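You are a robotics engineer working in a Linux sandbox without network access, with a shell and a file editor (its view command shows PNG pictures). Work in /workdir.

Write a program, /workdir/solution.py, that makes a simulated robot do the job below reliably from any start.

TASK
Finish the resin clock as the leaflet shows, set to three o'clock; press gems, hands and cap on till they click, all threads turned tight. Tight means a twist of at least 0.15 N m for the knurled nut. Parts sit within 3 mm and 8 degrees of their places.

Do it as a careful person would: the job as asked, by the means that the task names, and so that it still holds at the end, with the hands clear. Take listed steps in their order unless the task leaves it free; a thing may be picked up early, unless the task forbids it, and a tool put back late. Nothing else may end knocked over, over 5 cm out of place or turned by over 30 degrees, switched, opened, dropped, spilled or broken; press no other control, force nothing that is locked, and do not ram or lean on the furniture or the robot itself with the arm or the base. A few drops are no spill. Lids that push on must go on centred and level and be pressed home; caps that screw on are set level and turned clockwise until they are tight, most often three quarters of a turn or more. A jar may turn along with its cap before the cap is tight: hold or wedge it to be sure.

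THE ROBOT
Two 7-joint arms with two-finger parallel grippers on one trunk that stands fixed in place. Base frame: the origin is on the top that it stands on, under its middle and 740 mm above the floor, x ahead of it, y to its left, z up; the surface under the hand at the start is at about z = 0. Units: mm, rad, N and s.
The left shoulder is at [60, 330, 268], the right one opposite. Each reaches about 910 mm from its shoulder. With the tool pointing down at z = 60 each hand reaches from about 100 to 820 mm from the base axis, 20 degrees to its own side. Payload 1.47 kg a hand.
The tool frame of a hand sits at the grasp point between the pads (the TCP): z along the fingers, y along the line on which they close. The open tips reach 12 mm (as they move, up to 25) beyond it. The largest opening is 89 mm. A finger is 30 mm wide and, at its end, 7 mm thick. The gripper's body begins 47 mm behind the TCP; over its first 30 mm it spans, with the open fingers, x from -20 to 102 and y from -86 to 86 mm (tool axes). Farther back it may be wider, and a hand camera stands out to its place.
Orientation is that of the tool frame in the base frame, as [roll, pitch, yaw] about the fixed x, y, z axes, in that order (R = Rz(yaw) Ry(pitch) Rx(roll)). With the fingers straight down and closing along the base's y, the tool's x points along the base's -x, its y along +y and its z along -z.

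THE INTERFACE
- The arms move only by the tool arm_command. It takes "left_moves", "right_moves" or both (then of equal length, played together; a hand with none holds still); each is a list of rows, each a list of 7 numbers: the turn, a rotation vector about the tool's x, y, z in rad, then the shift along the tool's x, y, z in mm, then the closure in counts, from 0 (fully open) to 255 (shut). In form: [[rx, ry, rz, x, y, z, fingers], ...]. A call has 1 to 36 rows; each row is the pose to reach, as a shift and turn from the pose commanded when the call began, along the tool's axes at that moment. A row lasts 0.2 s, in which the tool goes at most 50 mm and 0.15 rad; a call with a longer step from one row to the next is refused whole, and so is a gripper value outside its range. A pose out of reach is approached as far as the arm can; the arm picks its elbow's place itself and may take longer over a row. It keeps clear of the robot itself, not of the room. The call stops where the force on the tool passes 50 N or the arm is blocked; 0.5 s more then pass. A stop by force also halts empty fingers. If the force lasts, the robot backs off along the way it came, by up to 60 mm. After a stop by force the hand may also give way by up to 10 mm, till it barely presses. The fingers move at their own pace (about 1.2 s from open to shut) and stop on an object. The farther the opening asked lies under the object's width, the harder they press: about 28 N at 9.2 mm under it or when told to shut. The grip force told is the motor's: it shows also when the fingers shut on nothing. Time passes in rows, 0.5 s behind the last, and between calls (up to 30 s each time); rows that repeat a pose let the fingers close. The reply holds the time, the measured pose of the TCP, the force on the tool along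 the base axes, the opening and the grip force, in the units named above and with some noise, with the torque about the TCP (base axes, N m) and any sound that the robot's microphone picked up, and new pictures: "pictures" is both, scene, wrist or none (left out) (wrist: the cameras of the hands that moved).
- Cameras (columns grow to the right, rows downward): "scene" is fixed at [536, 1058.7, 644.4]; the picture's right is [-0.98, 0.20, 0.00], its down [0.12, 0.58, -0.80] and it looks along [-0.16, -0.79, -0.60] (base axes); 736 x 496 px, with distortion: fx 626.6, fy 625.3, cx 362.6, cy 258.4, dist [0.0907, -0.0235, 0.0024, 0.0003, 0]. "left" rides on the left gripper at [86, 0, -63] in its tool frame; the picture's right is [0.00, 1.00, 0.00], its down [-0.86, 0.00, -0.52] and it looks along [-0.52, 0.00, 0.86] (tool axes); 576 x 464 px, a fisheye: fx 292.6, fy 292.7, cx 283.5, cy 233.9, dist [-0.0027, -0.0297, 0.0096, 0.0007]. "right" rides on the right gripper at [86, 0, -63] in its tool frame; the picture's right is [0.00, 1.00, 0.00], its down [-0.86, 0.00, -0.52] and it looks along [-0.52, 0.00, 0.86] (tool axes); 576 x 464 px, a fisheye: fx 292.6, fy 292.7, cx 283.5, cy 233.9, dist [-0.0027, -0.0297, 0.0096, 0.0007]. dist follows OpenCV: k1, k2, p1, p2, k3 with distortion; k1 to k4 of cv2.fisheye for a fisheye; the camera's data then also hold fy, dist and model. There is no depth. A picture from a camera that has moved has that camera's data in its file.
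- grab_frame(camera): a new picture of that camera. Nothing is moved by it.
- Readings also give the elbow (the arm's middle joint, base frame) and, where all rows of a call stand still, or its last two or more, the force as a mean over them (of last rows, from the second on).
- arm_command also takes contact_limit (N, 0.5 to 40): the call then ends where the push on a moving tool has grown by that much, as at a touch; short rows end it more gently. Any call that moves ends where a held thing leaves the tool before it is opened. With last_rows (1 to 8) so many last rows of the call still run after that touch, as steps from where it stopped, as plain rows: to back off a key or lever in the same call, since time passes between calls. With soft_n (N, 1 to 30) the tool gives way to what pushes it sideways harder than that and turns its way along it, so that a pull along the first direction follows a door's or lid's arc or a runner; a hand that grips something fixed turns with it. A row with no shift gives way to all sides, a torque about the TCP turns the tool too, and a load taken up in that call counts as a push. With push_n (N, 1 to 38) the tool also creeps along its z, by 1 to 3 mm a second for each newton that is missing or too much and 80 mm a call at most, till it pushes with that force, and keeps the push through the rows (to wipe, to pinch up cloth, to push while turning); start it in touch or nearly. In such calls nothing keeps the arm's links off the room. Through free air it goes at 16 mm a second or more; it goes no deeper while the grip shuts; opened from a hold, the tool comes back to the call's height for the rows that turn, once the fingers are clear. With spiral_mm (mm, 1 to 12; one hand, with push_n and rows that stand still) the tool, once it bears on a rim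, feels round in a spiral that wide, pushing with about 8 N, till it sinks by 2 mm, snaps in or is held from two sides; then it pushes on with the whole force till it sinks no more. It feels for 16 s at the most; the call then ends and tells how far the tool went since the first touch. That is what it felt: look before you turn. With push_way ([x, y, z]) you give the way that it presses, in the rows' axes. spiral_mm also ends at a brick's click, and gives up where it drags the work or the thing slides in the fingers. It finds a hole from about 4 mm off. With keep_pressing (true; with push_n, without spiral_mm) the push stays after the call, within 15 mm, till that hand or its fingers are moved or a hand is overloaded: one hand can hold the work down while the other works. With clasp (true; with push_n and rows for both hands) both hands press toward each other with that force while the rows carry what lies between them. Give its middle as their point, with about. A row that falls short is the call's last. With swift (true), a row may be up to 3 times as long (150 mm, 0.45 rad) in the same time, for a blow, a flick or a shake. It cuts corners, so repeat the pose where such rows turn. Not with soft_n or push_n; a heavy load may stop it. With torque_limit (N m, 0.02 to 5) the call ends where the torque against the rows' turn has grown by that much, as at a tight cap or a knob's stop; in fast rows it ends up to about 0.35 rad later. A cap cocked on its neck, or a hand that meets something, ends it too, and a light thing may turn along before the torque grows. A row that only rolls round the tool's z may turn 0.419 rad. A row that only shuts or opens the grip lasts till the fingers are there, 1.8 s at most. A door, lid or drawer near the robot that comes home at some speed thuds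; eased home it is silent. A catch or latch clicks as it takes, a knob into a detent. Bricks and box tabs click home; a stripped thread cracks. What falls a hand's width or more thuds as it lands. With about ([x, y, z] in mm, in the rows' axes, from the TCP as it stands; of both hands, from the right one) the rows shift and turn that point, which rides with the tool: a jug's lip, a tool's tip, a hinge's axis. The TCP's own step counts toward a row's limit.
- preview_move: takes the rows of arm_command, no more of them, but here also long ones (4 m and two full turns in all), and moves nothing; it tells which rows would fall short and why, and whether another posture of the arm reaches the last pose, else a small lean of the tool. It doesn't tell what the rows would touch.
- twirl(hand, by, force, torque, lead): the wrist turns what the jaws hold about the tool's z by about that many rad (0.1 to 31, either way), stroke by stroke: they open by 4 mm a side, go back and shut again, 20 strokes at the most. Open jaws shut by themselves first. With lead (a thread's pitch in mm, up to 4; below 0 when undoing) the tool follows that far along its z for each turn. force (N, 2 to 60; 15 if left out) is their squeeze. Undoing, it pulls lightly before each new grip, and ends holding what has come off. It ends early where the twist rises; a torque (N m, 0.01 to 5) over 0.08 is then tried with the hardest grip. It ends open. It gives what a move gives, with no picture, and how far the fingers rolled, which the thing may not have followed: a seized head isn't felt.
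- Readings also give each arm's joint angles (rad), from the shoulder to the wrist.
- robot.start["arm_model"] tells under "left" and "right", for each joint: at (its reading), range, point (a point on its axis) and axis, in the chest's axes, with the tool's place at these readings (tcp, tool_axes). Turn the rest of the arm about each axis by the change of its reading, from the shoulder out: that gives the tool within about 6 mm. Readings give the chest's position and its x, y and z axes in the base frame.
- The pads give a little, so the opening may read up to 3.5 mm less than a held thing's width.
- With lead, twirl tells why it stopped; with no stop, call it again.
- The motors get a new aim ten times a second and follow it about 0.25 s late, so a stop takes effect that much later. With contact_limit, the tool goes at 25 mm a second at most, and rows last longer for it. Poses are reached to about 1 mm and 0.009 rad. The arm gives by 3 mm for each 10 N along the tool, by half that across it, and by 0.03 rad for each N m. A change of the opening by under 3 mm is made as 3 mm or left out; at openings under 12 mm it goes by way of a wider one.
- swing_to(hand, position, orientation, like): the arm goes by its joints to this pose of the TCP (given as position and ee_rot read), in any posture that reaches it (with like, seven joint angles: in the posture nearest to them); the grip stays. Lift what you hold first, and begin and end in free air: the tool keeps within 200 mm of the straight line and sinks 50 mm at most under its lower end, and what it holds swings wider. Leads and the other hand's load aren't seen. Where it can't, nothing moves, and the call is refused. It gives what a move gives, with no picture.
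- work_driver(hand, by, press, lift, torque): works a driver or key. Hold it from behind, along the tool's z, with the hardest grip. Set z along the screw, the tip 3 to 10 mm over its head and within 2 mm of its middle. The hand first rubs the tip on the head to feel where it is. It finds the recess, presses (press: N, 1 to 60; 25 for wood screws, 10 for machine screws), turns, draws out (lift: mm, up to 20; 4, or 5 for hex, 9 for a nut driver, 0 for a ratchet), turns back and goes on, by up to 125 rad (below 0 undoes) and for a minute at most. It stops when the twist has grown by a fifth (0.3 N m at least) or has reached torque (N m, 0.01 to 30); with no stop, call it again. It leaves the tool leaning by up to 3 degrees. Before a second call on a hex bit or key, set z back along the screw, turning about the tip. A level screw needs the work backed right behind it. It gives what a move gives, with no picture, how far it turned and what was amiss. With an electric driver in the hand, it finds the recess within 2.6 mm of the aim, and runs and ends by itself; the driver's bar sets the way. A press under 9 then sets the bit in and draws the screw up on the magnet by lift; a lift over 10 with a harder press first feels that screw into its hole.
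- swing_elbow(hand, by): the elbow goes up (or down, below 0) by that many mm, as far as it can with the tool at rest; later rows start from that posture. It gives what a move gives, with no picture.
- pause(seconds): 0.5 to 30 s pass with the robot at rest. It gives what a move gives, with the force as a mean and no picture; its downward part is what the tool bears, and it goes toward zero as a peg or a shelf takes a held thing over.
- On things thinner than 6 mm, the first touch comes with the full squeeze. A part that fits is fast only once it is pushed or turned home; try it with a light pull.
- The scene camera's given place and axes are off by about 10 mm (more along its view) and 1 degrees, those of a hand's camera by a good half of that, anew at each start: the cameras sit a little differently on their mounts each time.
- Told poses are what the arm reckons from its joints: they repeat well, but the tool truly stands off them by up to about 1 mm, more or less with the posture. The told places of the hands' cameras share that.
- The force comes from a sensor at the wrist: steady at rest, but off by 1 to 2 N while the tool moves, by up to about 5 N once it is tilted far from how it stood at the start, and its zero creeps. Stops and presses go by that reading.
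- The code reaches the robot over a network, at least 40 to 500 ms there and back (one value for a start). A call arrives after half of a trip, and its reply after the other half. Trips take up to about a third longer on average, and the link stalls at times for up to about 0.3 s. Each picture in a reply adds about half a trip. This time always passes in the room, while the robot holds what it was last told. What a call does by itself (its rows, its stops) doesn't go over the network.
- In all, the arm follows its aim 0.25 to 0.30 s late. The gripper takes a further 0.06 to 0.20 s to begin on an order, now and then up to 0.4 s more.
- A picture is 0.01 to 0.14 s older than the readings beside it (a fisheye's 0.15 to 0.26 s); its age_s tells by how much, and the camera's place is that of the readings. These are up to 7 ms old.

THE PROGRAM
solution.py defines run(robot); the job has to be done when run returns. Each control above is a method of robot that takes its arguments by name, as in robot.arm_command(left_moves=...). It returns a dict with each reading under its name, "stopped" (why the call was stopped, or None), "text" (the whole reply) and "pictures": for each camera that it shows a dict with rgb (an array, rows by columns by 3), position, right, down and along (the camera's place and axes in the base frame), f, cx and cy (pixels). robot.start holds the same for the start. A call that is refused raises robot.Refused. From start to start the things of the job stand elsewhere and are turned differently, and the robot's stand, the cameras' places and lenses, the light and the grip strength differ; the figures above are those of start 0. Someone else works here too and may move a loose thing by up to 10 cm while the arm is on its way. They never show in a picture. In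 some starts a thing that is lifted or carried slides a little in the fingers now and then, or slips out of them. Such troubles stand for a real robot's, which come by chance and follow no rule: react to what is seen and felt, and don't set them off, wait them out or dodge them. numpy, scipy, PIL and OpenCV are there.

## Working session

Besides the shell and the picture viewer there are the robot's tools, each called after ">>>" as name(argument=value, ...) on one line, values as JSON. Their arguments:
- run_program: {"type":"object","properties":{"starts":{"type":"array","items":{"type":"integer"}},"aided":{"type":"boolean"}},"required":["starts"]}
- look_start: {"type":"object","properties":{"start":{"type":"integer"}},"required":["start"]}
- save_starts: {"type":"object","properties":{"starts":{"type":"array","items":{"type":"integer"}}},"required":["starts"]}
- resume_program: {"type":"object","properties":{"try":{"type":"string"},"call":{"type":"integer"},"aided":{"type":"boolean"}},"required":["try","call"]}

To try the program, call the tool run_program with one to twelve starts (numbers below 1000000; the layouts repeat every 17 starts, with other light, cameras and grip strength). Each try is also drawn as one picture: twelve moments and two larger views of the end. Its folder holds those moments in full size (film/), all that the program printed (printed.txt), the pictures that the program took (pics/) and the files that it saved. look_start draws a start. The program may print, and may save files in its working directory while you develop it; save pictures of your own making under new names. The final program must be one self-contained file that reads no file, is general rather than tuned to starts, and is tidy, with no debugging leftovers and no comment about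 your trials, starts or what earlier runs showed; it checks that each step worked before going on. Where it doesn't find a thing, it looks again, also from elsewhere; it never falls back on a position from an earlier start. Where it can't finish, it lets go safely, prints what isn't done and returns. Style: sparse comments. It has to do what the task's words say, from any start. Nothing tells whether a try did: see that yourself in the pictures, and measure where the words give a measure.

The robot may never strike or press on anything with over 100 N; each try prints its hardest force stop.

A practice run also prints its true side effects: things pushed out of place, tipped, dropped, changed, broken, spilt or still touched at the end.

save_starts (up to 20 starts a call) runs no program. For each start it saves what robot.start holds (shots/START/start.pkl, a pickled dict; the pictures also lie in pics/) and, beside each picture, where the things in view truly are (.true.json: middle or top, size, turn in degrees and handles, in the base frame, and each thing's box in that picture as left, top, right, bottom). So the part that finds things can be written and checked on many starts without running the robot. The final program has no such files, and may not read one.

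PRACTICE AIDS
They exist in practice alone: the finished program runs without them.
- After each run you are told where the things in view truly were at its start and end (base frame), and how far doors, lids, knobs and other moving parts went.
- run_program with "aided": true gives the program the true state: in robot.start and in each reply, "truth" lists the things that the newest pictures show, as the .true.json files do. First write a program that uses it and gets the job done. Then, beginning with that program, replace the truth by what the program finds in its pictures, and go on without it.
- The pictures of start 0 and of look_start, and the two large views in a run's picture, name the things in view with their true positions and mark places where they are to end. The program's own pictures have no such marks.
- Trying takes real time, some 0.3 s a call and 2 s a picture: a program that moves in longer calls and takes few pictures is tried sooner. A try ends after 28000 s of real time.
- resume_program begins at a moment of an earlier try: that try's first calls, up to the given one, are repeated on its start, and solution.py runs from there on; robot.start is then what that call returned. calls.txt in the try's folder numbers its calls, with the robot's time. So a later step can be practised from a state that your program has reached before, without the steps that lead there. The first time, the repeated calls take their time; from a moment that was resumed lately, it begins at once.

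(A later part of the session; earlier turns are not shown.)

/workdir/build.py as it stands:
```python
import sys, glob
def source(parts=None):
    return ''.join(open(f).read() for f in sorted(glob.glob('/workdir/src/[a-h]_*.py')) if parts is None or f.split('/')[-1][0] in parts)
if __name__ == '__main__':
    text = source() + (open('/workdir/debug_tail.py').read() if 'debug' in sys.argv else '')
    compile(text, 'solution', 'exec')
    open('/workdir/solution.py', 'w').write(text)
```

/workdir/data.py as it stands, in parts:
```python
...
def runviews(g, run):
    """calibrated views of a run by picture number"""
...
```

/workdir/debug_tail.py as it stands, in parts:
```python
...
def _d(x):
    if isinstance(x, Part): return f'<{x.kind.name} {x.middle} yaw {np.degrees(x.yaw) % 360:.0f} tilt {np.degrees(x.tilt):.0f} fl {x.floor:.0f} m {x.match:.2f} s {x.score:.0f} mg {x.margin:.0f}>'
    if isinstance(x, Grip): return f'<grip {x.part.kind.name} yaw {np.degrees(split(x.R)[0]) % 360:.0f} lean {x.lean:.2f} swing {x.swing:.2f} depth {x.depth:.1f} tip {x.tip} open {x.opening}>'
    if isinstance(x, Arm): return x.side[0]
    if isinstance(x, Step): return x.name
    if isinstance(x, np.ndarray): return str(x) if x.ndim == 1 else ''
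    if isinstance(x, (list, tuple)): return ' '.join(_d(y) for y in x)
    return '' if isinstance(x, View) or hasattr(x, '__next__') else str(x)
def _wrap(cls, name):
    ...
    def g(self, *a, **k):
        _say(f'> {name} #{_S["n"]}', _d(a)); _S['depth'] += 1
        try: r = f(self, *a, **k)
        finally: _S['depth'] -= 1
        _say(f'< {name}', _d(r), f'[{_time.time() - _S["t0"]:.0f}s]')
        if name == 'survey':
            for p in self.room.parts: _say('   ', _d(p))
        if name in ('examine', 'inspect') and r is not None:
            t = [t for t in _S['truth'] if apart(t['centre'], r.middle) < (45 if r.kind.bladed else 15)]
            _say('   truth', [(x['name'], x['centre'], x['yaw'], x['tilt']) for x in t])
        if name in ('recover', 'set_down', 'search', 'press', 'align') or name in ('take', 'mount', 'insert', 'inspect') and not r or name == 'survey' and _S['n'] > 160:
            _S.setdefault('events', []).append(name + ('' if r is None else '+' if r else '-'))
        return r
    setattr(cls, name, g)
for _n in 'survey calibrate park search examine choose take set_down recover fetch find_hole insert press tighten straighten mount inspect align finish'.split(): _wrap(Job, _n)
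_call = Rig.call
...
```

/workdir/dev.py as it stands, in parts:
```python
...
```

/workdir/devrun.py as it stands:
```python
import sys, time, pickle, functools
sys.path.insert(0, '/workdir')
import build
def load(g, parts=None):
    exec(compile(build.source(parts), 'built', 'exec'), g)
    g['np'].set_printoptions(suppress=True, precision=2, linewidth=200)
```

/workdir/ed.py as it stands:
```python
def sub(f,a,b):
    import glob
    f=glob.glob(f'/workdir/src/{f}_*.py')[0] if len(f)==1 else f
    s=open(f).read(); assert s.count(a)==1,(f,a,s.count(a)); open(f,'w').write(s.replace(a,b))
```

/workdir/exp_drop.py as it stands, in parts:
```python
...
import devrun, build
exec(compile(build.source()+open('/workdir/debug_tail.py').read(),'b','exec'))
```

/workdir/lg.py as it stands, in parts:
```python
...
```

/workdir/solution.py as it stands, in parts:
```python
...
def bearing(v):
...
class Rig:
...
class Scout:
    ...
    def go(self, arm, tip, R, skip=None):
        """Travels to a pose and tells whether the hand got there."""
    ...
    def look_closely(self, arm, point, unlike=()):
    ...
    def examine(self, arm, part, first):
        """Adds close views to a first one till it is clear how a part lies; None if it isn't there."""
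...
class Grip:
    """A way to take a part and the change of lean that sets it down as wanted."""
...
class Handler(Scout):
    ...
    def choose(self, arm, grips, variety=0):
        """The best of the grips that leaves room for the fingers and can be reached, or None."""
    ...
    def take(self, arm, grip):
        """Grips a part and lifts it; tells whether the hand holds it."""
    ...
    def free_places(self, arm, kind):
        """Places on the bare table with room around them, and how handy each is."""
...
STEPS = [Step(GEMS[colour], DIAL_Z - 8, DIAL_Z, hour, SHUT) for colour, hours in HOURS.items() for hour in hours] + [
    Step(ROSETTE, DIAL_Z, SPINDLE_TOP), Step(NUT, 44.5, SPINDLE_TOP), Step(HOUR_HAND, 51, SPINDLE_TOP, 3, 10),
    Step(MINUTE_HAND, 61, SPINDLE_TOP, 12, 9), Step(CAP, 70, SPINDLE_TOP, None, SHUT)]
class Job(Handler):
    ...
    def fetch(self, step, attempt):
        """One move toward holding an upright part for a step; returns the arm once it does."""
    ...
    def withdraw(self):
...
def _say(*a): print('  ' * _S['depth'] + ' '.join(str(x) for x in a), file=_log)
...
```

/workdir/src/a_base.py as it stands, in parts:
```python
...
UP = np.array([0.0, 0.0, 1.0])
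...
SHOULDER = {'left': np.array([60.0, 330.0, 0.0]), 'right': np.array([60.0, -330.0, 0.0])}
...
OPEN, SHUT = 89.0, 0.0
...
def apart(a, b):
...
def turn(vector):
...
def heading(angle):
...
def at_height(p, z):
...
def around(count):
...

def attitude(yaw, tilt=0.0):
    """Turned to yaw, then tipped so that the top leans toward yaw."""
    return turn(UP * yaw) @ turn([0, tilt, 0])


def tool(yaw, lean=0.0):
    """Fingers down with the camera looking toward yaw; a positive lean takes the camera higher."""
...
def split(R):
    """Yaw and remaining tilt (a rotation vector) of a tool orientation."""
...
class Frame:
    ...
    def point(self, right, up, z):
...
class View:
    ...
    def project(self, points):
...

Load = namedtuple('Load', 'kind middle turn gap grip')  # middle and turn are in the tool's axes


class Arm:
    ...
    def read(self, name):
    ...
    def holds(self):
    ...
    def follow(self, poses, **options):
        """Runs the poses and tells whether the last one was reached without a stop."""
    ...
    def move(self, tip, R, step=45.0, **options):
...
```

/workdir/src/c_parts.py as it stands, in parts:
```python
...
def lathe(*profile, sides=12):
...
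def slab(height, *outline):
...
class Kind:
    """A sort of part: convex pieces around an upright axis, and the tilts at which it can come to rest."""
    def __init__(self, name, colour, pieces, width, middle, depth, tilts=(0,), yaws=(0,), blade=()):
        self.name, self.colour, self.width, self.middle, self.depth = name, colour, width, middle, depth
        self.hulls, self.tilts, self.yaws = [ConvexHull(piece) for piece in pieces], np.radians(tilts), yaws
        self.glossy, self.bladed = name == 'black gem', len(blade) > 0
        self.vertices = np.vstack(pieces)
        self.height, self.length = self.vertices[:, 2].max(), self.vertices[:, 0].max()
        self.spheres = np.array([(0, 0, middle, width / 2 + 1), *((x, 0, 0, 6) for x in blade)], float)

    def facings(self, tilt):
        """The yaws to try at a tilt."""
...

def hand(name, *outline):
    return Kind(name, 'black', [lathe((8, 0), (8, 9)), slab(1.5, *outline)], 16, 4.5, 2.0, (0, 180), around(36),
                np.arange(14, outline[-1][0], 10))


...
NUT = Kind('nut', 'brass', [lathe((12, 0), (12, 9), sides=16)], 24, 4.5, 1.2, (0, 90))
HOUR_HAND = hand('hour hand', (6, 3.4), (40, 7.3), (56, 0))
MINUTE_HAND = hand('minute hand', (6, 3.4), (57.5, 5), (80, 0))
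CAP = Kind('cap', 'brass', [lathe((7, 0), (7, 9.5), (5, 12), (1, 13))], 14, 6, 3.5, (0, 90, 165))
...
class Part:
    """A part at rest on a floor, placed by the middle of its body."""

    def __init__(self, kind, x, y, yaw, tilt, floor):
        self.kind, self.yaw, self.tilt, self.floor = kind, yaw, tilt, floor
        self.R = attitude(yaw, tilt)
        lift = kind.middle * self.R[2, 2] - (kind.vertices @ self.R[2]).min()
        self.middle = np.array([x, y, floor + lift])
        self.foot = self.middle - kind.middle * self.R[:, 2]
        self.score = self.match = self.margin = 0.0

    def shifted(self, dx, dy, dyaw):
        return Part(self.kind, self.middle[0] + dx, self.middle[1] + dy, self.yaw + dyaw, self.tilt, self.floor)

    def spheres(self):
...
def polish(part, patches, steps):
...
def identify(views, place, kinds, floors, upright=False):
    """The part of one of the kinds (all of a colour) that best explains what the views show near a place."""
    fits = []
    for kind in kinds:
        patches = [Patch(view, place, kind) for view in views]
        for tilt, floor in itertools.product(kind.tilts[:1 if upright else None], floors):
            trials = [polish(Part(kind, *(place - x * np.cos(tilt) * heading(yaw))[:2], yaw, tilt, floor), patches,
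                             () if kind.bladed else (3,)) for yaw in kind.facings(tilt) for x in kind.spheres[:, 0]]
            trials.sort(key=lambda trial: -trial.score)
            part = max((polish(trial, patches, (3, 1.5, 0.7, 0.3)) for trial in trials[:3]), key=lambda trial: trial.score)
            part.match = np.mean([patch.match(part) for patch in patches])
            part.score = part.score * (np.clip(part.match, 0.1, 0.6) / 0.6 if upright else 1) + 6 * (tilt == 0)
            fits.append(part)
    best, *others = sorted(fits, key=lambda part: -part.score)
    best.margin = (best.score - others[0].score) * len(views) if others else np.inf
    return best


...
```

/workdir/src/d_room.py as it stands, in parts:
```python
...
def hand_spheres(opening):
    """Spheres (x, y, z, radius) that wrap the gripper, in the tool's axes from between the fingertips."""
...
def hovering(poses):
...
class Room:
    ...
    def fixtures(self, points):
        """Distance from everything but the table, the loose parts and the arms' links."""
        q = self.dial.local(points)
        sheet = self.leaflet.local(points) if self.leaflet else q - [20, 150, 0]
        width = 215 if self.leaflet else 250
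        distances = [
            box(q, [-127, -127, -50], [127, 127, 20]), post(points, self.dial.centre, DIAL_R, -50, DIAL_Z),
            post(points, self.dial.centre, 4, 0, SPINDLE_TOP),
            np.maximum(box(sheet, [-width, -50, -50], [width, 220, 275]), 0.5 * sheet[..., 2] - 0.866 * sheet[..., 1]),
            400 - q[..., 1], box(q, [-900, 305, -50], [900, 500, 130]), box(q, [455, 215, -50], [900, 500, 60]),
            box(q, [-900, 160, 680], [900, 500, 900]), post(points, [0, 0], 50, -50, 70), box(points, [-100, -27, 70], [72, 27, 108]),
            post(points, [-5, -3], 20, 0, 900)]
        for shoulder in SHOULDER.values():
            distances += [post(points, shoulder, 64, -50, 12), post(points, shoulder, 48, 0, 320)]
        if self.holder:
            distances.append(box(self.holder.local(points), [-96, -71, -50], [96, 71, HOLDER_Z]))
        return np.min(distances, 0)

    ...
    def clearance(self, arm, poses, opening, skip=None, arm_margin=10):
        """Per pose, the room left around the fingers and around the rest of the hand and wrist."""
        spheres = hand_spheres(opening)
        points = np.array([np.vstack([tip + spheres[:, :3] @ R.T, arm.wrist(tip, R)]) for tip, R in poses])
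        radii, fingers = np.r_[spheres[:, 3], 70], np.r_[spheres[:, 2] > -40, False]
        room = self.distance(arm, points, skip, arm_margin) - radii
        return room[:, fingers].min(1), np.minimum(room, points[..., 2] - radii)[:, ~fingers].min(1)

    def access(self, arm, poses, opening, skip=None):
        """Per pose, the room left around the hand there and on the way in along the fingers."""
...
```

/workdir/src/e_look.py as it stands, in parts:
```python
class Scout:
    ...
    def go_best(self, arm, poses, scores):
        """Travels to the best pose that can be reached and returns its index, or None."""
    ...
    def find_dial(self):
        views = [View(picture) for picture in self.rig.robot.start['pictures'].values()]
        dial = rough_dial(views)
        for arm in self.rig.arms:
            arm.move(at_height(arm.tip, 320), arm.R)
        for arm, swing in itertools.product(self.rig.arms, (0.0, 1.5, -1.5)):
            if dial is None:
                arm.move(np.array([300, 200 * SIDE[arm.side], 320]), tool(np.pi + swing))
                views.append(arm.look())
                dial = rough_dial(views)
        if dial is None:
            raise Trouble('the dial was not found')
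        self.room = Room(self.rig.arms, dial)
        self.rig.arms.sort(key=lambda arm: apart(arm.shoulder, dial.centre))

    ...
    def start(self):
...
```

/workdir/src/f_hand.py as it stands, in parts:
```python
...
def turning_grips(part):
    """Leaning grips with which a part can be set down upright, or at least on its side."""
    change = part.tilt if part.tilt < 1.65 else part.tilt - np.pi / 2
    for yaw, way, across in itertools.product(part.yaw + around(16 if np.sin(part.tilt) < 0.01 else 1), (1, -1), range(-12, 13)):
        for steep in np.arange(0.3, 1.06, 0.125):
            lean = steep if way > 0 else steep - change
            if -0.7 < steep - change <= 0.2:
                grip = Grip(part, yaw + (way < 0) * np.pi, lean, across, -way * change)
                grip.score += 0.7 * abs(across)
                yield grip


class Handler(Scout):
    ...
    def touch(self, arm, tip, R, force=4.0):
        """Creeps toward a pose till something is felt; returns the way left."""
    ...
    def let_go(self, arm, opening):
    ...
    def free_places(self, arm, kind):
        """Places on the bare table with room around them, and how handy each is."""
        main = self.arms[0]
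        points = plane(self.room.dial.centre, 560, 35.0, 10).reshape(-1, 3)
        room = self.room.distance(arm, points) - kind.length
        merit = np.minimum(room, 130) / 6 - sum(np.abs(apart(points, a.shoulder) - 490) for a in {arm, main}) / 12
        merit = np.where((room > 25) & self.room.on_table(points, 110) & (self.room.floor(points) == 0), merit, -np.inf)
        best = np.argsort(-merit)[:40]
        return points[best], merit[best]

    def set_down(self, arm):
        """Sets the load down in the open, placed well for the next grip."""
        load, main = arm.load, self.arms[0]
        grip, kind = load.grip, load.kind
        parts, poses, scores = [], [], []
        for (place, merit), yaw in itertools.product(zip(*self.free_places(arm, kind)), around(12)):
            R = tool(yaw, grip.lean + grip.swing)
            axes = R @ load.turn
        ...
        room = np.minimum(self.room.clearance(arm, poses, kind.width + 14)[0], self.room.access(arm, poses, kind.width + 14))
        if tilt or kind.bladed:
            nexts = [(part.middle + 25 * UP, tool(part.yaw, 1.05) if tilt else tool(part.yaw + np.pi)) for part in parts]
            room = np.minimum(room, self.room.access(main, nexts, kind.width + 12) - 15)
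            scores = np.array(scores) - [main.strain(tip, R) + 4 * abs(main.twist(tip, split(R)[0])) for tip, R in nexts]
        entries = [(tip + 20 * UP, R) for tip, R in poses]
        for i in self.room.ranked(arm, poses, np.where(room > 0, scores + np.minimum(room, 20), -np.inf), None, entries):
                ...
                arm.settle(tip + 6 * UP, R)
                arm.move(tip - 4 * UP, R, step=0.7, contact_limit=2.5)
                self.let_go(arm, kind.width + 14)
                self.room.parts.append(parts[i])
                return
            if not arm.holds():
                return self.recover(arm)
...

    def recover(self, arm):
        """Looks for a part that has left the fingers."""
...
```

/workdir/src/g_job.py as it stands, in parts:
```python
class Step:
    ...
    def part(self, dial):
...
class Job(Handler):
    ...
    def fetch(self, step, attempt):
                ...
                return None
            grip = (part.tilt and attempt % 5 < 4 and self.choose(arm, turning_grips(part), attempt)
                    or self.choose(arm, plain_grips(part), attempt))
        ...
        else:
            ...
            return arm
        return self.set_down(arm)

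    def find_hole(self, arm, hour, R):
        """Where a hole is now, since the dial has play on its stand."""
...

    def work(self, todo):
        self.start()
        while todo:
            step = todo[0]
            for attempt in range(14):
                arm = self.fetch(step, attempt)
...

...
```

```bash
cd /workdir && grep -n -i "rosette" runs/025_start12/log.txt | cut -c1-200; ls runs/025_start12; cat runs/025_start12/printed.txt | tail -3 | cut -c1-300
```

```text
72:    <rosette [ 477.7 -365.7    4. ] yaw 29 tilt 0 fl 0 m 0.89 s 1450 mg inf>
831:> fetch #470 rosette 0
836:  > examine #472 r <rosette [ 477.7 -365.7    4. ] yaw 29 tilt 0 fl 0 m 0.89 s 1450 mg inf> 
839:  < examine <rosette [ 477.5 -365.9    4. ] yaw 29 tilt 0 fl 0 m 0.94 s 1588 mg inf> [877s]
840:     truth [('pink rosette', [477.0, -366.0, 4.0], 74.0, 0)]
842:  < choose <grip rosette yaw 97 lean 0.00 swing 0.00 depth 2.5 tip [ 477.5 -365.9    1.5] open 55> [878s]
843:  > take #474 r <grip rosette yaw 97 lean 0.00 swing 0.00 depth 2.5 tip [ 477.5 -365.9    1.5] open 55>
852:> mount #480 r rosette
853:  > insert #480 r rosette [ 376.4 -218.5   34.5] 
865:> fetch #485 rosette 1
870:  > examine #487 r <rosette [ 502.5 -374.5    4. ] yaw 5 tilt 0 fl 0 m 0.91 s 1445 mg inf> 
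873:  < examine <rosette [ 502.2 -375.     4. ] yaw 5 tilt 0 fl 0 m 0.94 s 1780 mg inf> [909s]
874:     truth [('pink rosette', [501.0, -374.0, 4.0], 5.0, 180)]
876:  < choose <grip rosette yaw 162 lean 0.00 swing 0.00 depth 2.5 tip [ 502.2 -375.     1.5] open 55> [909s]
877:  > take #489 r <grip rosette yaw 162 lean 0.00 swing 0.00 depth 2.5 tip [ 502.2 -375.     1.5] open 55>
886:> mount #495 r rosette
887:  > insert #495 r rosette [ 375.8 -218.8   33.9] 
895:  > finish #501 r rosette [ 375.8 -218.8   36.1] True
896:    > inspect #501 r rosette
899:    < inspect <rosette [ 376.2 -218.7   36. ] yaw 46 tilt 0 fl 32 m 0.82 s 1165 mg 0> [934s]
900:       truth [('pink rosette', [375.0, -219.0, 36.0], 46.0, 180)]
948:       truth [('pink rosette', [375.0, -219.0, 36.0], 46.0, 180), ('knurled nut', [375.0, -219.0, 44.0], 63.0, 0)]
986:       truth [('pink rosette', [375.0, -219.0, 36.0], 46.0, 180), ('knurled nut', [375.0, -219.0, 44.0], 63.0, 0), ('hour hand', [392.0, -236.0, 56.0], -45.0, 0)]
1029:       truth [('pink rosette', [375.0, -219.0, 36.0], 46.0, 180), ('knurled nut', [375.0, -219.0, 44.0], 63.0, 0), ('hour hand', [392.0, -236.0, 56.0], -45.0, 0), ('minute hand', [400.0, -194.0, 
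1045:       truth [('pink rosette', [375.0, -219.0, 36.0], 46.0, 180), ('knurled nut', [375.0, -219.0, 44.0], 63.0, 0), ('hour hand', [392.0, -236.0, 56.0], -45.0, 0), ('minute hand', [400.0, -193.0, 
1629:       truth [('pink rosette', [375.0, -219.0, 36.0], 46.0, 180), ('knurled nut', [375.0, -219.0, 44.0], 63.0, 0)]
1643:       truth [('pink rosette', [375.0, -219.0, 36.0], 46.0, 180), ('knurled nut', [375.0, -219.0, 44.0], 63.0, 0)]
calls.txt
cases.pkl
film
film.png
log.txt
pics
printed.txt
solution.py
events press+ press+ press+ press+ press+ set_down mount press+ press+ press+ press+ press+ insert- search recover mount press+ insert- search recover mount take- survey take- survey take- survey take- survey take- survey take- survey take- survey set_down search recover set_down press+ calls 953 21
```

```bash
cd /workdir && python3 - <<'E'
import re,glob,cv2,numpy as np
L=open('runs/025_start12/log.txt').read().split('\n')
for l in L[843:866]: print(re.sub(r'\s+',' ',l)[:150])
import json
fs=sorted(glob.glob('runs/025_start12/pics/*.json'))
sel=[]
for f in fs:
    if 'true' in f: continue
    j=json.load(open(f)); p=np.array(j['position'])
    for tgt in ((477,-366),(502,-375)):
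        pass
    if np.hypot(p[0]-490,p[1]+370)<130 and p[2]<200: sel.append(f); print(f,p)
E
```

```text
 . #475 1004 r [ 478. -365.5 56.8] F [-0.7 -0.7 1. ] g 55.1
 . #476 1005 r {'pictures': 'wrist'} [ 477.7 -365.8 56.5] F [-0.6 -0.8 1.1] g 55.1
 . #477 1007 r {'contact_limit': 8} [ 477.3 -365.3 17. ] F [-0.5 -1. 1. ] g 55.1
 . #478 1010 r {'contact_limit': 5} [ 477.1 -366.4 2.3] F [-0.4 -0.9 1. ] g 55.1
 . #479 1012 r [ 477.6 -366.4 2.5] F [-0.3 -1. 1.3] g 41.5
 . #480 1013 r [ 477.5 -366.4 27. ] F [-0.4 -1.3 0.6] g 41.5
 < take True [887s]
< fetch r [887s]
> mount #480 r rosette
 > insert #480 r rosette [ 376.4 -218.5 34.5] 
 . #481 1014 r [ 468.8 -354.1 110.1] F [-0.4 -0.9 1.2] g 14.3 stopped in row 4 (right hand): the held thing left the tool; the commanded pose is now t
 < insert False [889s]
 > recover #481 r
 > search #481 r [ 468.8 -354.1 110.1]
 . #482 1017 r [ 469. -354.5 210.3] F [-0.5 -0.6 0.9] g 88.4
 . #483 1018 r {'pictures': 'wrist'} [ 469. -354.4 210.2] F [-0.5 -0.5 0.9] g 88.4
 . #484 1022 r [ 525.9 -329.9 200.5] F [-0.4 -1. 1. ] g 88.4
 . #485 1023 r {'pictures': 'wrist'} [ 525.7 -330.1 200.6] F [-0.5 -0.9 0.8] g 88.4
 < search None [900s]
 < recover None [900s]
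< mount None [900s]
> fetch #485 rosette 1
 > park #485 l
runs/025_start12/pics/1000_right.json [ 387.  -436.9  117.3]
runs/025_start12/pics/1004_right.json [ 559.3 -330.3  146.6]
runs/025_start12/pics/1048_right.json [ 591.  -394.5  117.5]
runs/025_start12/pics/1051_right.json [ 475.9 -473.8  118.1]
runs/025_start12/pics/1055_right.json [ 414.8 -286.8  149.5]
runs/025_start12/pics/1058_right.json [ 508.4 -268.5  149.4]
runs/025_start12/pics/1061_right.json [ 568.6 -333.7  146.8]
runs/025_start12/pics/1106_right.json [ 590.5 -395.2  118.5]
runs/025_start12/pics/1109_right.json [ 474.6 -472.6  117.5]
runs/025_start12/pics/1113_right.json [ 414.1 -286.6  148.9]
runs/025_start12/pics/1116_right.json [ 557.8 -319.9  147.4]
runs/025_start12/pics/1159_right.json [ 601.6 -347.4  118. ]
runs/025_start12/pics/1162_right.json [ 523.6 -464.8  116.9]
runs/025_start12/pics/1166_right.json [ 412.7 -288.4  149.3]
runs/025_start12/pics/1170_right.json [ 386.6 -436.9  117.1]
runs/025_start12/pics/1174_right.json [ 559.4 -329.3  146. ]
runs/025_start12/pics/1218_right.json [ 591.2 -395.7  116.8]
runs/025_start12/pics/1221_right.json [ 475.7 -473.2  117.3]
runs/025_start12/pics/1240_right.json [ 480.8 -444.3  117.6]
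runs/025_start12/pics/1250_right.json [ 486.2 -480.7  146.3]
runs/025_start12/pics/1268_right.json [ 541.1 -419.1  117. ]
runs/025_start12/pics/166_right.json [ 499.6 -287.4  163.4]
runs/025_start12/pics/181_right.json [ 529.8 -286.1  195.4]
runs/025_start12/pics/412_right.json [ 456.5 -309.9  163.5]
runs/025_start12/pics/424_right.json [ 486.7 -310.1  195.1]
runs/025_start12/pics/442_right.json [ 386.  -310.1  180.6]
runs/025_start12/pics/452_right.json [ 437.6 -310.6  194.7]
runs/025_start12/pics/463_right.json [ 437.  -310.6  195.1]
runs/025_start12/pics/599_right.json [ 497.7 -459.   122.6]
runs/025_start12/pics/640_right.json [ 592.5 -318.6  115. ]
runs/025_start12/pics/643_right.json [ 566.  -453.3  116. ]
runs/025_start12/pics/646_right.json [ 487.7 -451.4  144.7]
runs/025_start12/pics/665_right.json [ 550.1 -258.9  115.4]
runs/025_start12/pics/668_right.json [ 584.6 -402.6  144.4]
runs/025_start12/pics/692_right.json [ 604.6 -340.9  146.7]
runs/025_start12/pics/792_right.json [ 475.4 -453.5  146. ]
runs/025_start12/pics/807_right.json [ 563.  -435.2  117.5]
runs/025_start12/pics/810_right.json [ 426.7 -463.   116.6]
runs/025_start12/pics/814_right.json [ 442.3 -267.4  149.1]
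runs/025_start12/pics/817_right.json [ 590.9 -300.7  118.1]
runs/025_start12/pics/820_right.json [ 561.9 -355.9  147. ]
runs/025_start12/pics/865_right.json [ 590.4 -396.1  119.1]
runs/025_start12/pics/868_right.json [ 474.7 -472.   117.4]
runs/025_start12/pics/872_right.json [ 414.7 -286.2  150.1]
runs/025_start12/pics/875_right.json [ 507.9 -267.4  149.2]
runs/025_start12/pics/878_right.json [ 560.6 -330.3  147. ]
runs/025_start12/pics/926_right.json [ 599.7 -347.4  118.8]
runs/025_start12/pics/929_right.json [ 522.2 -462.5  117.3]
runs/025_start12/pics/933_right.json [ 413.  -286.6  149.9]
runs/025_start12/pics/937_right.json [ 385.5 -435.2  116.6]
runs/025_start12/pics/941_right.json [ 507.3 -268.6  149.9]
runs/025_start12/pics/945_right.json [ 560.5 -339.1  147.1]
runs/025_start12/pics/989_right.json [ 601.5 -347.   119.4]
runs/025_start12/pics/992_right.json [ 523.7 -462.3  116.5]
runs/025_start12/pics/996_right.json [ 473.9 -261.4  150. ]
```

```bash
cd /workdir && python3 - <<'E'
from devrun import load
load(globals(),'abc')
import data
dial,V,ns=data.runviews(globals(),'runs/025_start12')
rows=[]
for nn,c in (((640,643,646),(477.5,-366,4)),((665,668,692),(502,-375,4))):
    row=[]
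    for n in nn:
        v=V(n); u=v.project(np.array(c)).round().astype(int)
        im=cv2.copyMakeBorder(v.rgb,90,90,90,90,0)[u[1]+90-80:u[1]+90+80,u[0]+90-80:u[0]+90+80,::-1]
        row.append(cv2.resize(im,None,fx=2.6,fy=2.6,interpolation=cv2.INTER_CUBIC))
    rows.append(np.hstack(row))
cv2.imwrite('v/a.png',np.vstack(rows)); print([n for n in ns if 660<n<700])
E
```

```text
[662, 665, 668, 682, 685, 688, 692]
```

View /workdir/v/a.png

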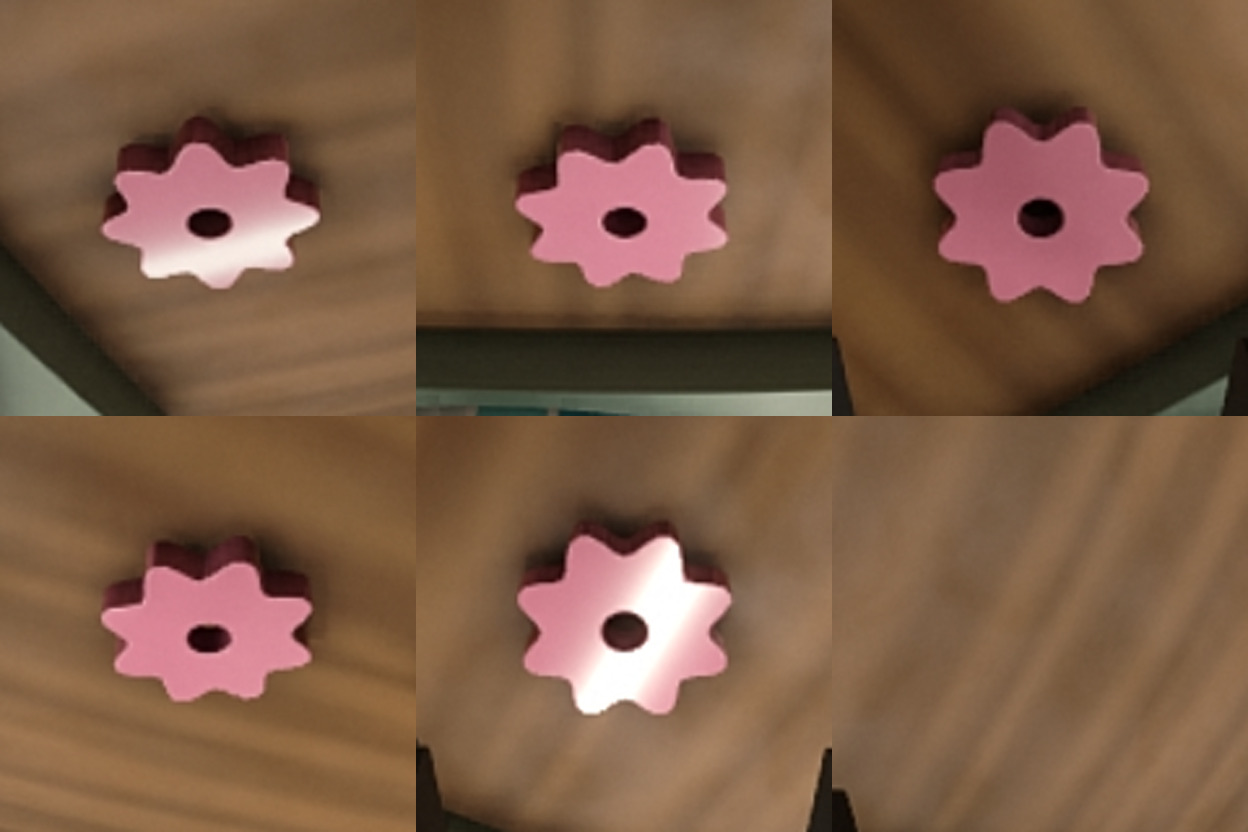

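```bash
cd /workdir && python3 lg.py 25 12 575 680 | grep -v -E "straighten|^<[a-z]" | cut -c1-170 | head -40; python3 lg.py 25 12 610 625 all | cut -c1-170 | head -30
```

```text
< press True
< inspect <minute hand [377.8 -217.2 65.5] yaw 46 tilt 0 fl 61 m 0.78 s 660 mg 0>
truth [(pink rosette, [375.0, -219.0, 36.0], 46.0, 180), (knurled nut, [375.0, -219.0, 44.0], 63.0, 0), (hour hand, [392.0, -236.0, 56.0], -45.0, 0), (minute hand, [400.0
> examine #583 r <cap [550.3 -410.3 6.] yaw 0 tilt 0 fl 0 m 0.67 s 255 mg 785>
< examine <cap [550.3 -410.3 6.] yaw 0 tilt 0 fl 0 m 0.61 s 247 mg 80>
truth []
< choose <grip cap yaw 30 lean 0.00 swing 0.00 depth 3.5 tip [550.3 -410.3 2.5] open 26>
> take #585 r <grip cap yaw 30 lean 0.00 swing 0.00 depth 3.5 tip [550.3 -410.3 2.5] open 26>
< take True
> mount #592 r cap
. #593 1408 r [451.8 -301.7 109.8] F [-1.1 -1.8 1.2] g 0.0 heard: thud stop 16 (right hand): the held thing left the tool
< insert False
> recover #593 r
> search #593 r [451.8 -301.7 109.8]
< search None
< recover None
> examine #599 r <cap [475. -348.2 6.] yaw 0 tilt 0 fl 0 m 0.64 s 146 mg 632>
< examine <cap [476.1 -348.1 7.] yaw 354 tilt 90 fl 0 m 0.70 s 241 mg 69>
truth []
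< choose None
< choose <grip cap yaw 174 lean 0.00 swing 0.00 depth 3.5 tip [476.1 -348.1 3.5] open 26>
> take #606 r <grip cap yaw 174 lean 0.00 swing 0.00 depth 3.5 tip [476.1 -348.1 3.5] open 26>
< take False
> survey #613 False
< survey None
> examine #640 r <cap [475.1 -347.5 6.] yaw 0 tilt 0 fl 0 m 0.73 s 206 mg 1001>
< examine <cap [475.8 -347.6 7.] yaw 11 tilt 90 fl 0 m 0.75 s 243 mg 61>
truth []
< choose None
< choose <grip cap yaw 191 lean 0.00 swing 0.00 depth 3.5 tip [475.8 -347.6 3.5] open 26>
> take #647 r <grip cap yaw 191 lean 0.00 swing 0.00 depth 3.5 tip [475.8 -347.6 3.5] open 26>
< take False
> survey #654 False
< survey None
. #610 1456 r {contact_limit: 5} [476.1 -348.6 3.3] F [-0.6 -1.4 1.7] g 25.8
. #611 1457 r [476.2 -348.5 3.3] F [-0.7 -1.4 1.8] g 16.0
. #612 1458 r [476.2 -348.5 3.3] F [-0.8 -1.5 1.8] g 25.5
. #613 1460 r [475.9 -347.9 33.6] F [-0.8 -1.3 1.5] g 25.5
< take False
> survey #613 False
. #614 1462 r [509.9 -552.1 229.8] F [-0.8 -1.6 1.5] g 25.5
. #616 1468 r [510.6 -551.3 230.6] F [-1. -1.8 2.] g 25.5
. #617 1469 r [510.3 -550.9 230.] F [-0.8 -1.7 1.4] g 25.5
. #619 1473 r [256.3 -364.3 229.3] F [-0.8 -1.9 1.8] g 25.5
. #621 1479 r [376. -385.4 230.3] F [-1. -1.7 1.7] g 25.5
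. #622 1481 r [256.5 -363.3 230.] F [-0.5 -1.7 1.7] g 25.5
. #624 1485 r [693.6 -366.3 229.6] F [-1.1 -1.9 1.7] g 25.5
```

```bash
cd /workdir && cp -r src src_v2 && python3 - <<'E'
from ed import sub
# attitude with spin
sub('a','''def attitude(yaw, tilt=0.0):
    """Turned to yaw, then tipped so that the top leans toward yaw."""
    return turn(UP * yaw) @ turn([0, tilt, 0])''','''def attitude(yaw, tilt=0.0, spin=0.0):
    """Turned to yaw, tipped so that the top leans toward yaw, then spun about its own axis."""
    return turn(UP * yaw) @ turn([0, tilt, 0]) @ turn(UP * spin)''')
sub('c','''        self.glossy, self.bladed = name == 'black gem', len(blade) > 0
''','''        self.glossy, self.bladed = name == 'black gem', len(blade) > 0
        self.rests = [(tilt, 0.0) for tilt in np.radians(tilts)] + [(np.pi / 2, np.pi / 2), (np.pi / 2, -np.pi / 2)] * self.bladed
''')
sub('c','''        self.hulls, self.tilts, self.yaws = [ConvexHull(piece) for piece in pieces], np.radians(tilts), yaws''','''        self.hulls, self.yaws = [ConvexHull(piece) for piece in pieces], yaws''')
sub('c','''def hand(name, *outline):
    return Kind(name, 'black', [lathe((8, 0), (8, 9)), slab(1.5, *outline)], 16, 4.5, 2.0, (0, 180), around(36),''','''def hand(name, overturned, *outline):
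    return Kind(name, 'black', [lathe((8, 0), (8, 9)), slab(1.5, *outline)], 16, 4.5, 2.0, (0, overturned), around(36),''')
sub('c',"hand('hour hand', (6","hand('hour hand', 171, (6")
sub('c',"hand('minute hand', (6","hand('minute hand', 174, (6")
sub('c','''    def __init__(self, kind, x, y, yaw, tilt, floor):
        self.kind, self.yaw, self.tilt, self.floor = kind, yaw, tilt, floor
        self.R = attitude(yaw, tilt)''','''    def __init__(self, kind, x, y, yaw, tilt, floor, spin=0.0):
        self.kind, self.yaw, self.tilt, self.floor, self.spin = kind, yaw, tilt, floor, spin
        self.R = attitude(yaw, tilt, spin)''')
sub('c','''self.yaw + dyaw, self.tilt, self.floor)
''','''self.yaw + dyaw, self.tilt, self.floor, self.spin)

    def lowered(self, tilt):
        """A hand that stands on its point, let down about that point to another tilt."""
        far_end = [self.kind.length, 0, -self.kind.middle]
        return Part(self.kind, *(self.middle + (self.R - attitude(self.yaw, tilt)) @ far_end)[:2], self.yaw, tilt, self.floor)
''')
sub('c','''        for tilt, floor in itertools.product(kind.tilts[:1 if upright else None], floors):
            trials = [polish(Part(kind, *(place - x * np.cos(tilt) * heading(yaw))[:2], yaw, tilt, floor), patches,
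                             () if kind.bladed else (3,)) for yaw in kind.facings(tilt) for x in kind.spheres[:, 0]]
''','''        for (tilt, spin), floor in itertools.product(kind.rests[:1 if upright else None], floors):
            trials = [Part(kind, *(place - x * attitude(yaw, tilt, spin)[:, 0])[:2], yaw, tilt, floor, spin)
                      for yaw in kind.facings(tilt) for x in kind.spheres[:, 0]]
            trials = [polish(trial, patches, () if kind.bladed else (3,)) for trial in trials]
''')
# room
sub('d','''400 - q[..., 1], box''','''400 - q[..., 1], 860 - np.abs(q[..., 0]), box''')
sub('d','''        spheres = hand_spheres(opening)
        points''','''        spheres = hand_spheres(opening)
        if arm.load:
            spheres = np.vstack([spheres, arm.load.blade()])
        points''')
sub('a','''Load = namedtuple('Load', 'kind middle turn gap grip')  # middle and turn are in the tool's axes
''','''class Load(namedtuple('Load', 'kind middle turn gap grip')):
    """A held part; its middle and turn are in the tool's axes."""

    def blade(self):
        spheres = self.kind.spheres[1:]
        return np.c_[self.middle + (spheres[:, :3] - self.kind.middle * UP) @ self.turn.T, spheres[:, 3]]
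''')
# handling
sub('f','''    change = part.tilt if part.tilt < 1.65 else part.tilt - np.pi / 2
''','''    change = part.tilt if part.tilt < 1.65 else 1.74 if part.kind.bladed else part.tilt - np.pi / 2
''')
sub('f','''    """Leaning grips with which a part can be set down upright, or at least on its side."""''','''    """Leaning grips with which a part can be set down upright, or at least on its side or its point."""''')
sub('f','''        merit = np.where((room > 25)''','''        merit -= sum(np.maximum(330 - apart(points, shoulder), 0) for shoulder in SHOULDER.values()) / 8
        merit = np.where((room > 25)''')
sub('f','''                arm.move(tip - 4 * UP, R, step=0.7, contact_limit=2.5)
                self.let_go(arm, kind.width + 14)
                self.room.parts.append(parts[i])
                return
''','''                arm.move(tip - 4 * UP, R, step=0.7, contact_limit=2.5)
                self.room.parts.append(self.lay_flat(arm, parts[i]) if kind.bladed and grip.swing else parts[i])
                return self.let_go(arm, kind.width + 14)
''')
sub('f','''    def recover(self, arm):''','''    def lay_flat(self, arm, part):
        """Lowers the hub of a hand that stands on its point, so that it pivots in the fingers."""
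        yaw, lean = split(arm.R)[0], arm.load.grip.lean + arm.load.grip.swing
        arc = [(part.lowered(s * part.tilt), tool(yaw, s * lean)) for s in np.linspace(0.95, 0.05, 19)]
        arm.follow([(low.middle - R @ arm.load.middle, R) for low, R in arc], contact_limit=20)
        return part.lowered(0.0)

    def topple(self, arm, part, variety):
        """Tips a hand that stands on its edge over with the fingertips, top side up if there's room."""
        ways = [heading(part.yaw + angle) for angle in (0, 0, np.pi, np.pi)]
        poses = [(part.middle + 18 * way + 5 * UP, tool(part.yaw + side * np.pi / 2)) for way, side in zip(ways, (1, -1, 1, -1))]
        arm.opening = SHUT
        room = np.minimum(self.room.clearance(arm, poses, SHUT, part)[0], self.room.access(arm, poses, SHUT, part))
        scores = np.minimum(room, 10) - [0, 0, 12, 12] + 4 * variety * self.rig.chance.random(4)
        i = self.go_best(arm, hovering(poses), np.where(room > 0, scores, -np.inf))
        if i is not None:
            tip, R = poses[i]
            if self.touch(arm, tip, R) < 3:
                self.touch(arm, tip - 17 * ways[i], R)
            arm.move(arm.tip + 30 * UP, R)
        return i is not None

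    def recover(self, arm):''')
sub('f','''        if tilt or kind.bladed:
            nexts = [(part.middle + 25 * UP, tool(part.yaw, 1.05) if tilt else tool(part.yaw + np.pi)) for part in parts]
''','''        if tilt or kind.bladed:
            flat = kind.bladed and tilt < np.pi / 2
            nexts = [(part.lowered(0.0).middle + 25 * UP, tool(part.yaw + np.pi)) if flat else
                     (part.middle + 25 * UP, tool(part.yaw, 1.05)) for part in parts]
''')
sub('g','''            grip = (part.tilt and attempt''','''            if part.spin:
                if self.topple(arm, part, attempt):
                    return None
                continue
            grip = (part.tilt and attempt''')
sub('g','''        else:
            return self.set_down(arm)
        place = arm.tip''','''        else:
            if index is None and arm is self.arms[0]:
                self.arms.reverse()
            return self.set_down(arm)
        place = arm.tip''')
sub('g','''    def work(self, todo):
        self.start()
        while todo:
            step = todo[0]
''','''    def effort(self, arm, step):
        """How awkward the place of a step is for an arm."""
        reach = apart(arm.shoulder, step.part(self.room.dial).middle)
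        return 4 * max(235 - reach, 0) + max(reach - 600, 0) + 60 * self.rig.arms.index(arm)

    def work(self, todo):
        self.start()
        while todo:
            step = todo[0]
            self.arms.sort(key=lambda arm: self.effort(arm, step))
''')
sub('g','''        for arm in self.rig.arms:
            if arm.tip[2] < 200:
''','''        """Lowers what is still held onto what lies below, lets go and lifts the hands clear."""
        for arm in self.rig.arms:
            if arm.holds():
                arm.move(at_height(arm.tip, 0), arm.R, step=4, contact_limit=4)
                self.let_go(arm, arm.gap + 10)
            if arm.tip[2] < 200:
''')
sub('debug_tail.py',"yaw {np.degrees(x.yaw) % 360:.0f} tilt {np.degrees(x.tilt):.0f} fl","yaw {np.degrees(x.yaw) % 360:.0f} tilt {np.degrees(x.tilt):.0f}{'+-'[int(x.spin<0)]*bool(x.spin)} fl")
sub('debug_tail.py',"inspect align finish'","inspect align finish topple lay_flat'")
sub('debug_tail.py',"'press', 'align')","'press', 'align', 'topple', 'lay_flat')")
E
grep -n "tilts" src/*; cat exp_drop.py | head -30; cat exp.py | head -40
```

```text
src/c_parts.py:44:    """A sort of part: convex pieces around an upright axis, and the tilts at which it can come to rest."""
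src/c_parts.py:46:    def __init__(self, name, colour, pieces, width, middle, depth, tilts=(0,), yaws=(0,), blade=()):
src/c_parts.py:50:        self.rests = [(tilt, 0.0) for tilt in np.radians(tilts)] + [(np.pi / 2, np.pi / 2), (np.pi / 2, -np.pi / 2)] * self.bladed
src/c_parts.py:60:def gem(colour, r, tilts):
src/c_parts.py:62:    return Kind(f'{colour} gem', colour, pieces, 2 * r, 12.5, 2.0, tilts)
import sys; sys.path.insert(0, '/workdir')
import devrun, build
exec(compile(build.source()+open('/workdir/debug_tail.py').read(),'b','exec'))
exec(open('/workdir/old_base.py').read())
from dev import brief
import pickle
np.set_printoptions(suppress=True, precision=2, linewidth=200)
def setup(robot, cal='/workdir/runs/008_start12/cal.pkl'):
    rig = Rig(robot)
    c = pickle.load(open(cal,'rb'))
    for s,a in rig.arms.items():
        a.mount = c[s][0]; a.dial = Dial(*c[s][1][:2], c[s][2])
        if a.gap < 87: a.opening = a.gap
        if a.read('grip_force') > 5: a.opening = SHUT
    return rig, rig.arms['left'], rig.arms['right']
def B(a, tag=''): brief(a.rig.reply, a.side, tag + f' tip {a.tip}')
def T(rig, *names):
    print('   truth', [(t['name'], t['centre'], t['yaw'], t['tilt']) for t in rig.reply.get('truth', []) if any(n in t['name'] for n in names)])
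def trace(rig):
    oc = rig.call
    def call(name, **a):
        r = oc(name, **a)
        for h in SIDE:
            if h + '_moves' in a or a.get('hand') == h:
                arm = rig.arms[h]
                o = {k: v for k, v in a.items() if k not in ('left_moves', 'right_moves', 'pictures', 'hand')}
                extra = [l[:70] for l in r['text'].split('\n') if l.startswith(('heard', 'stopped')) or 'reach' in l or 'went since' in l]
                print(f"{r['t']:.0f}", h[0], o or '', arm.tip.round(1), 'F', arm.read('wrist_force'), 'g', arm.gap, *extra)
        return r
    rig.call = call
```

```bash
cd /workdir && cat > exp_hands.py <<'E'

def _until(job, step):
    for attempt in range(8):
        arm = job.fetch(step, attempt)
        if arm: return arm
def _run(robot):
    job = Job(Rig(robot)); job.start(); rng = np.random.default_rng(int(robot.start['left_position'][0]))
    for k in range(8):
        step = STEPS[14 + k % 2]; L = step.kind.length
        _say('=== ROUND', k)
        arm = _until(job, step)
        if not arm: _S.setdefault('events', []).append('FAILED'); continue
        _S.setdefault('events', []).append(f'|{k}')
        if k >= 6: job.set_down(arm); continue
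        if k in (0, 1, 4):
            job.set_down(arm); part = job.room.parts[-1]
            if part.kind is not step.kind: continue
            part = job.examine(arm, part, job.look_closely(arm, part.middle))
            grip = job.choose(arm, [Grip(part, part.yaw + np.pi, 1.05, a) for a in (-11, -12)] + [Grip(part, part.yaw, -0.68, a) for a in (9, 10, 11)])
            if not grip or not job.take(arm, grip): _say('no flip grip'); continue
            R = tool(split(grip.R)[0], grip.lean - np.sign(grip.lean) * 1.85)
            job.go(arm, at_height(arm.tip, L + 12), R)
        else:
            yaw = split(arm.R)[0]
            places, _ = job.free_places(arm, step.kind)
            out = bearing(places[0] - arm.shoulder)
            R = tool(out + np.pi / 2) @ turn([1.0, 0, 0])
            if R[:, 2] @ heading(out) < 0: R = tool(out + np.pi / 2) @ turn([-1.0, 0, 0])
            job.go(arm, at_height(places[0], 60), R)
            arm.move(at_height(places[0], 38), R, step=3, contact_limit=4)
        arm.grip(45); arm.load = None
        arm.move(arm.tip - 40 * arm.R[:, 2], arm.R); arm.move(arm.tip + 40 * UP, arm.R)
        job.recover(arm)
        _say('   after', [(x['name'], x['centre'], x['yaw'], x['tilt']) for x in _S['truth'] if x['name'] == step.kind.name])
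    job.withdraw()
E
python3 build.py debug && cat exp_hands.py >> solution.py
```

```text
(no output)
```

>>> run_program(starts=[3,9], aided=true)

```text
start 3: the program ran to its end; ended at 933 s after 681 calls; force stops 0; side effects: none; picture: runs/028_start3/film.png
truly, at the start (base frame, mm): pink rosette middle [451.0, -453.0, 4.0], turned 81.0 degrees; red gem middle [118.0, -108.0, 11.0], turned -65.0 degrees; red gem middle [194.0, -130.0, 11.0], turned -85.0 degrees; black gem middle [286.0, 267.0, 11.0], turned -66.0 degrees; orange gem middle [486.0, 119.0, 11.0], turned 90.0 degrees; orange gem middle [530.0, 154.0, 11.0], turned 27.0 degrees; black gem middle [481.0, 32.0, 11.0], turned 144.0 degrees; green gem middle [353.0, -405.0, 11.0], turned -133.0 degrees; green gem middle [450.0, 177.0, 11.0], turned -95.0 degrees; black gem middle [134.0, -159.0, 11.0], turned 65.0 degrees; purple gem middle [441.0, 124.0, 11.0], turned 58.0 degrees; purple gem middle [164.0, 11.0, 11.0], turned 90.0 degrees; black gem middle [150.0, -49.0, 11.0], turned -138.0 degrees; knurled nut middle [367.0, -485.0, 5.0], turned 160.0 degrees; hour hand middle [282.0, -354.0, 5.0], turned -65.0 degrees; minute hand middle [278.0, -551.0, 5.0], turned 129.0 degrees
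truly, at the end (base frame, mm): pink rosette middle [451.0, -453.0, 4.0], turned 81.0 degrees; red gem middle [118.0, -108.0, 11.0], turned -65.0 degrees; red gem middle [194.0, -130.0, 11.0], turned -85.0 degrees; black gem middle [286.0, 267.0, 11.0], turned -66.0 degrees; orange gem middle [486.0, 119.0, 11.0], turned 90.0 degrees; orange gem middle [530.0, 154.0, 11.0], turned 27.0 degrees; black gem middle [481.0, 32.0, 11.0], turned 144.0 degrees; green gem middle [353.0, -405.0, 11.0], turned -133.0 degrees; green gem middle [450.0, 177.0, 11.0], turned -95.0 degrees; black gem middle [134.0, -159.0, 11.0], turned 65.0 degrees; purple gem middle [441.0, 124.0, 11.0], turned 58.0 degrees; purple gem middle [164.0, 11.0, 11.0], turned 90.0 degrees; black gem middle [150.0, -49.0, 11.0], turned -138.0 degrees; knurled nut middle [367.0, -485.0, 5.0], turned 160.0 degrees; hour hand middle [390.0, -693.0, 5.0], turned 175.0 degrees; minute hand middle [85.0, -709.0, 6.0], turned -168.0 degrees
ntil(job, step)
  File "solution.py", line 1509, in _until
    arm = job.fetch(step, attempt)
  File "solution.py", line 1438, in g
    try: r = f(self, *a, **k)
             ~^^^^^^^^^^^^^^^
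  File "solution.py", line 1213, in fetch
    self.survey(thorough)
    ~~~~~~~~~~~^^^^^^^^^^
  File "solution.py", line 1438, in g
    try: r = f(self, *a, **k)
             ~^^^^^^^^^^^^^^^
  File "solution.py", line 962, in survey
    self.room.parts = self.room.spot(views, self.room.dial.point(0, -60, 0), 660 if thorough else 560)
                      ~~~~~~~~~~~~~~^^^^^^^^^^^^^^^^^^^^^^^^^^^^^^^^^^^^^^^^^^^^^^^^^^^^^^^^^^^^^^^^^^
  File "solution.py", line 725, in spot
    weights = shown * free * [(300 * (view.p[2] - points[..., 2]) / norm(points - view.p) ** 2) ** 2 for view in views]
              ~~~~~~^~~~~~
ValueError: operands could not be broadcast together with shapes (0,) (449,449) 

events |0 set_down search recover |1 set_down set_down lay_flat+ set_down unwind |2 search recover |3 search recover unwind lay_flat+ set_down unwind |4 set_down search recover lay_flat+ set_down unwind |5 search recover FAILED calls 304 811s

start 9: the program ran to its end; ended at 779 s after 365 calls; force stops 0; side effects: none; picture: runs/028_start9/film.png
truly, at the start (base frame, mm): pink rosette middle [541.0, -586.0, 4.0], turned -74.0 degrees; red gem middle [67.0, 76.0, 11.0], turned 45.0 degrees; red gem middle [297.0, 28.0, 11.0], turned 40.0 degrees; black gem middle [351.0, 5.0, 11.0], turned -42.0 degrees; orange gem middle [189.0, -271.0, 11.0], turned 35.0 degrees; orange gem middle [203.0, 101.0, 11.0], turned -45.0 degrees; black gem middle [168.0, -194.0, 11.0], turned 121.0 degrees; green gem middle [405.0, -43.0, 11.0], turned 170.0 degrees; green gem middle [264.0, 133.0, 11.0], turned -64.0 degrees; black gem middle [112.0, -135.0, 11.0], turned -139.0 degrees; purple gem middle [164.0, -301.0, 11.0], turned -179.0 degrees; purple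 gem middle [269.0, -121.0, 11.0], turned -79.0 degrees; black gem middle [335.0, -37.0, 11.0], turned 145.0 degrees; knurled nut middle [577.0, -443.0, 5.0], turned 134.0 degrees; hour hand middle [302.0, -539.0, 5.0], turned 76.0 degrees; minute hand middle [566.0, -317.0, 5.0], turned 109.0 degrees
truly, at the end (base frame, mm): pink rosette middle [541.0, -586.0, 4.0], turned -74.0 degrees; red gem middle [67.0, 76.0, 11.0], turned 45.0 degrees; red gem middle [297.0, 28.0, 11.0], turned 40.0 degrees; black gem middle [351.0, 5.0, 11.0], turned -42.0 degrees; orange gem middle [189.0, -271.0, 11.0], turned 35.0 degrees; orange gem middle [203.0, 101.0, 11.0], turned -45.0 degrees; black gem middle [168.0, -194.0, 11.0], turned 121.0 degrees; green gem middle [405.0, -43.0, 11.0], turned 170.0 degrees; green gem middle [264.0, 133.0, 11.0], turned -64.0 degrees; black gem middle [112.0, -135.0, 11.0], turned -139.0 degrees; purple gem middle [164.0, -301.0, 11.0], turned -179.0 degrees; purple gem middle [269.0, -121.0, 11.0], turned -79.0 degrees; black gem middle [335.0, -37.0, 11.0], turned 145.0 degrees; knurled nut middle [577.0, -443.0, 5.0], turned 134.0 degrees; hour hand middle [325.0, -581.0, 5.0], turned -29.0 degrees; minute hand middle [474.0, -727.0, 5.0], turned -120.0 degrees
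events |0 set_down search recover |1 set_down set_down lay_flat+ set_down |2 search recover unwind |3 search recover unwind |4 set_down unwind |5 search recover |6 set_down search |7 set_down calls 287 635s
```

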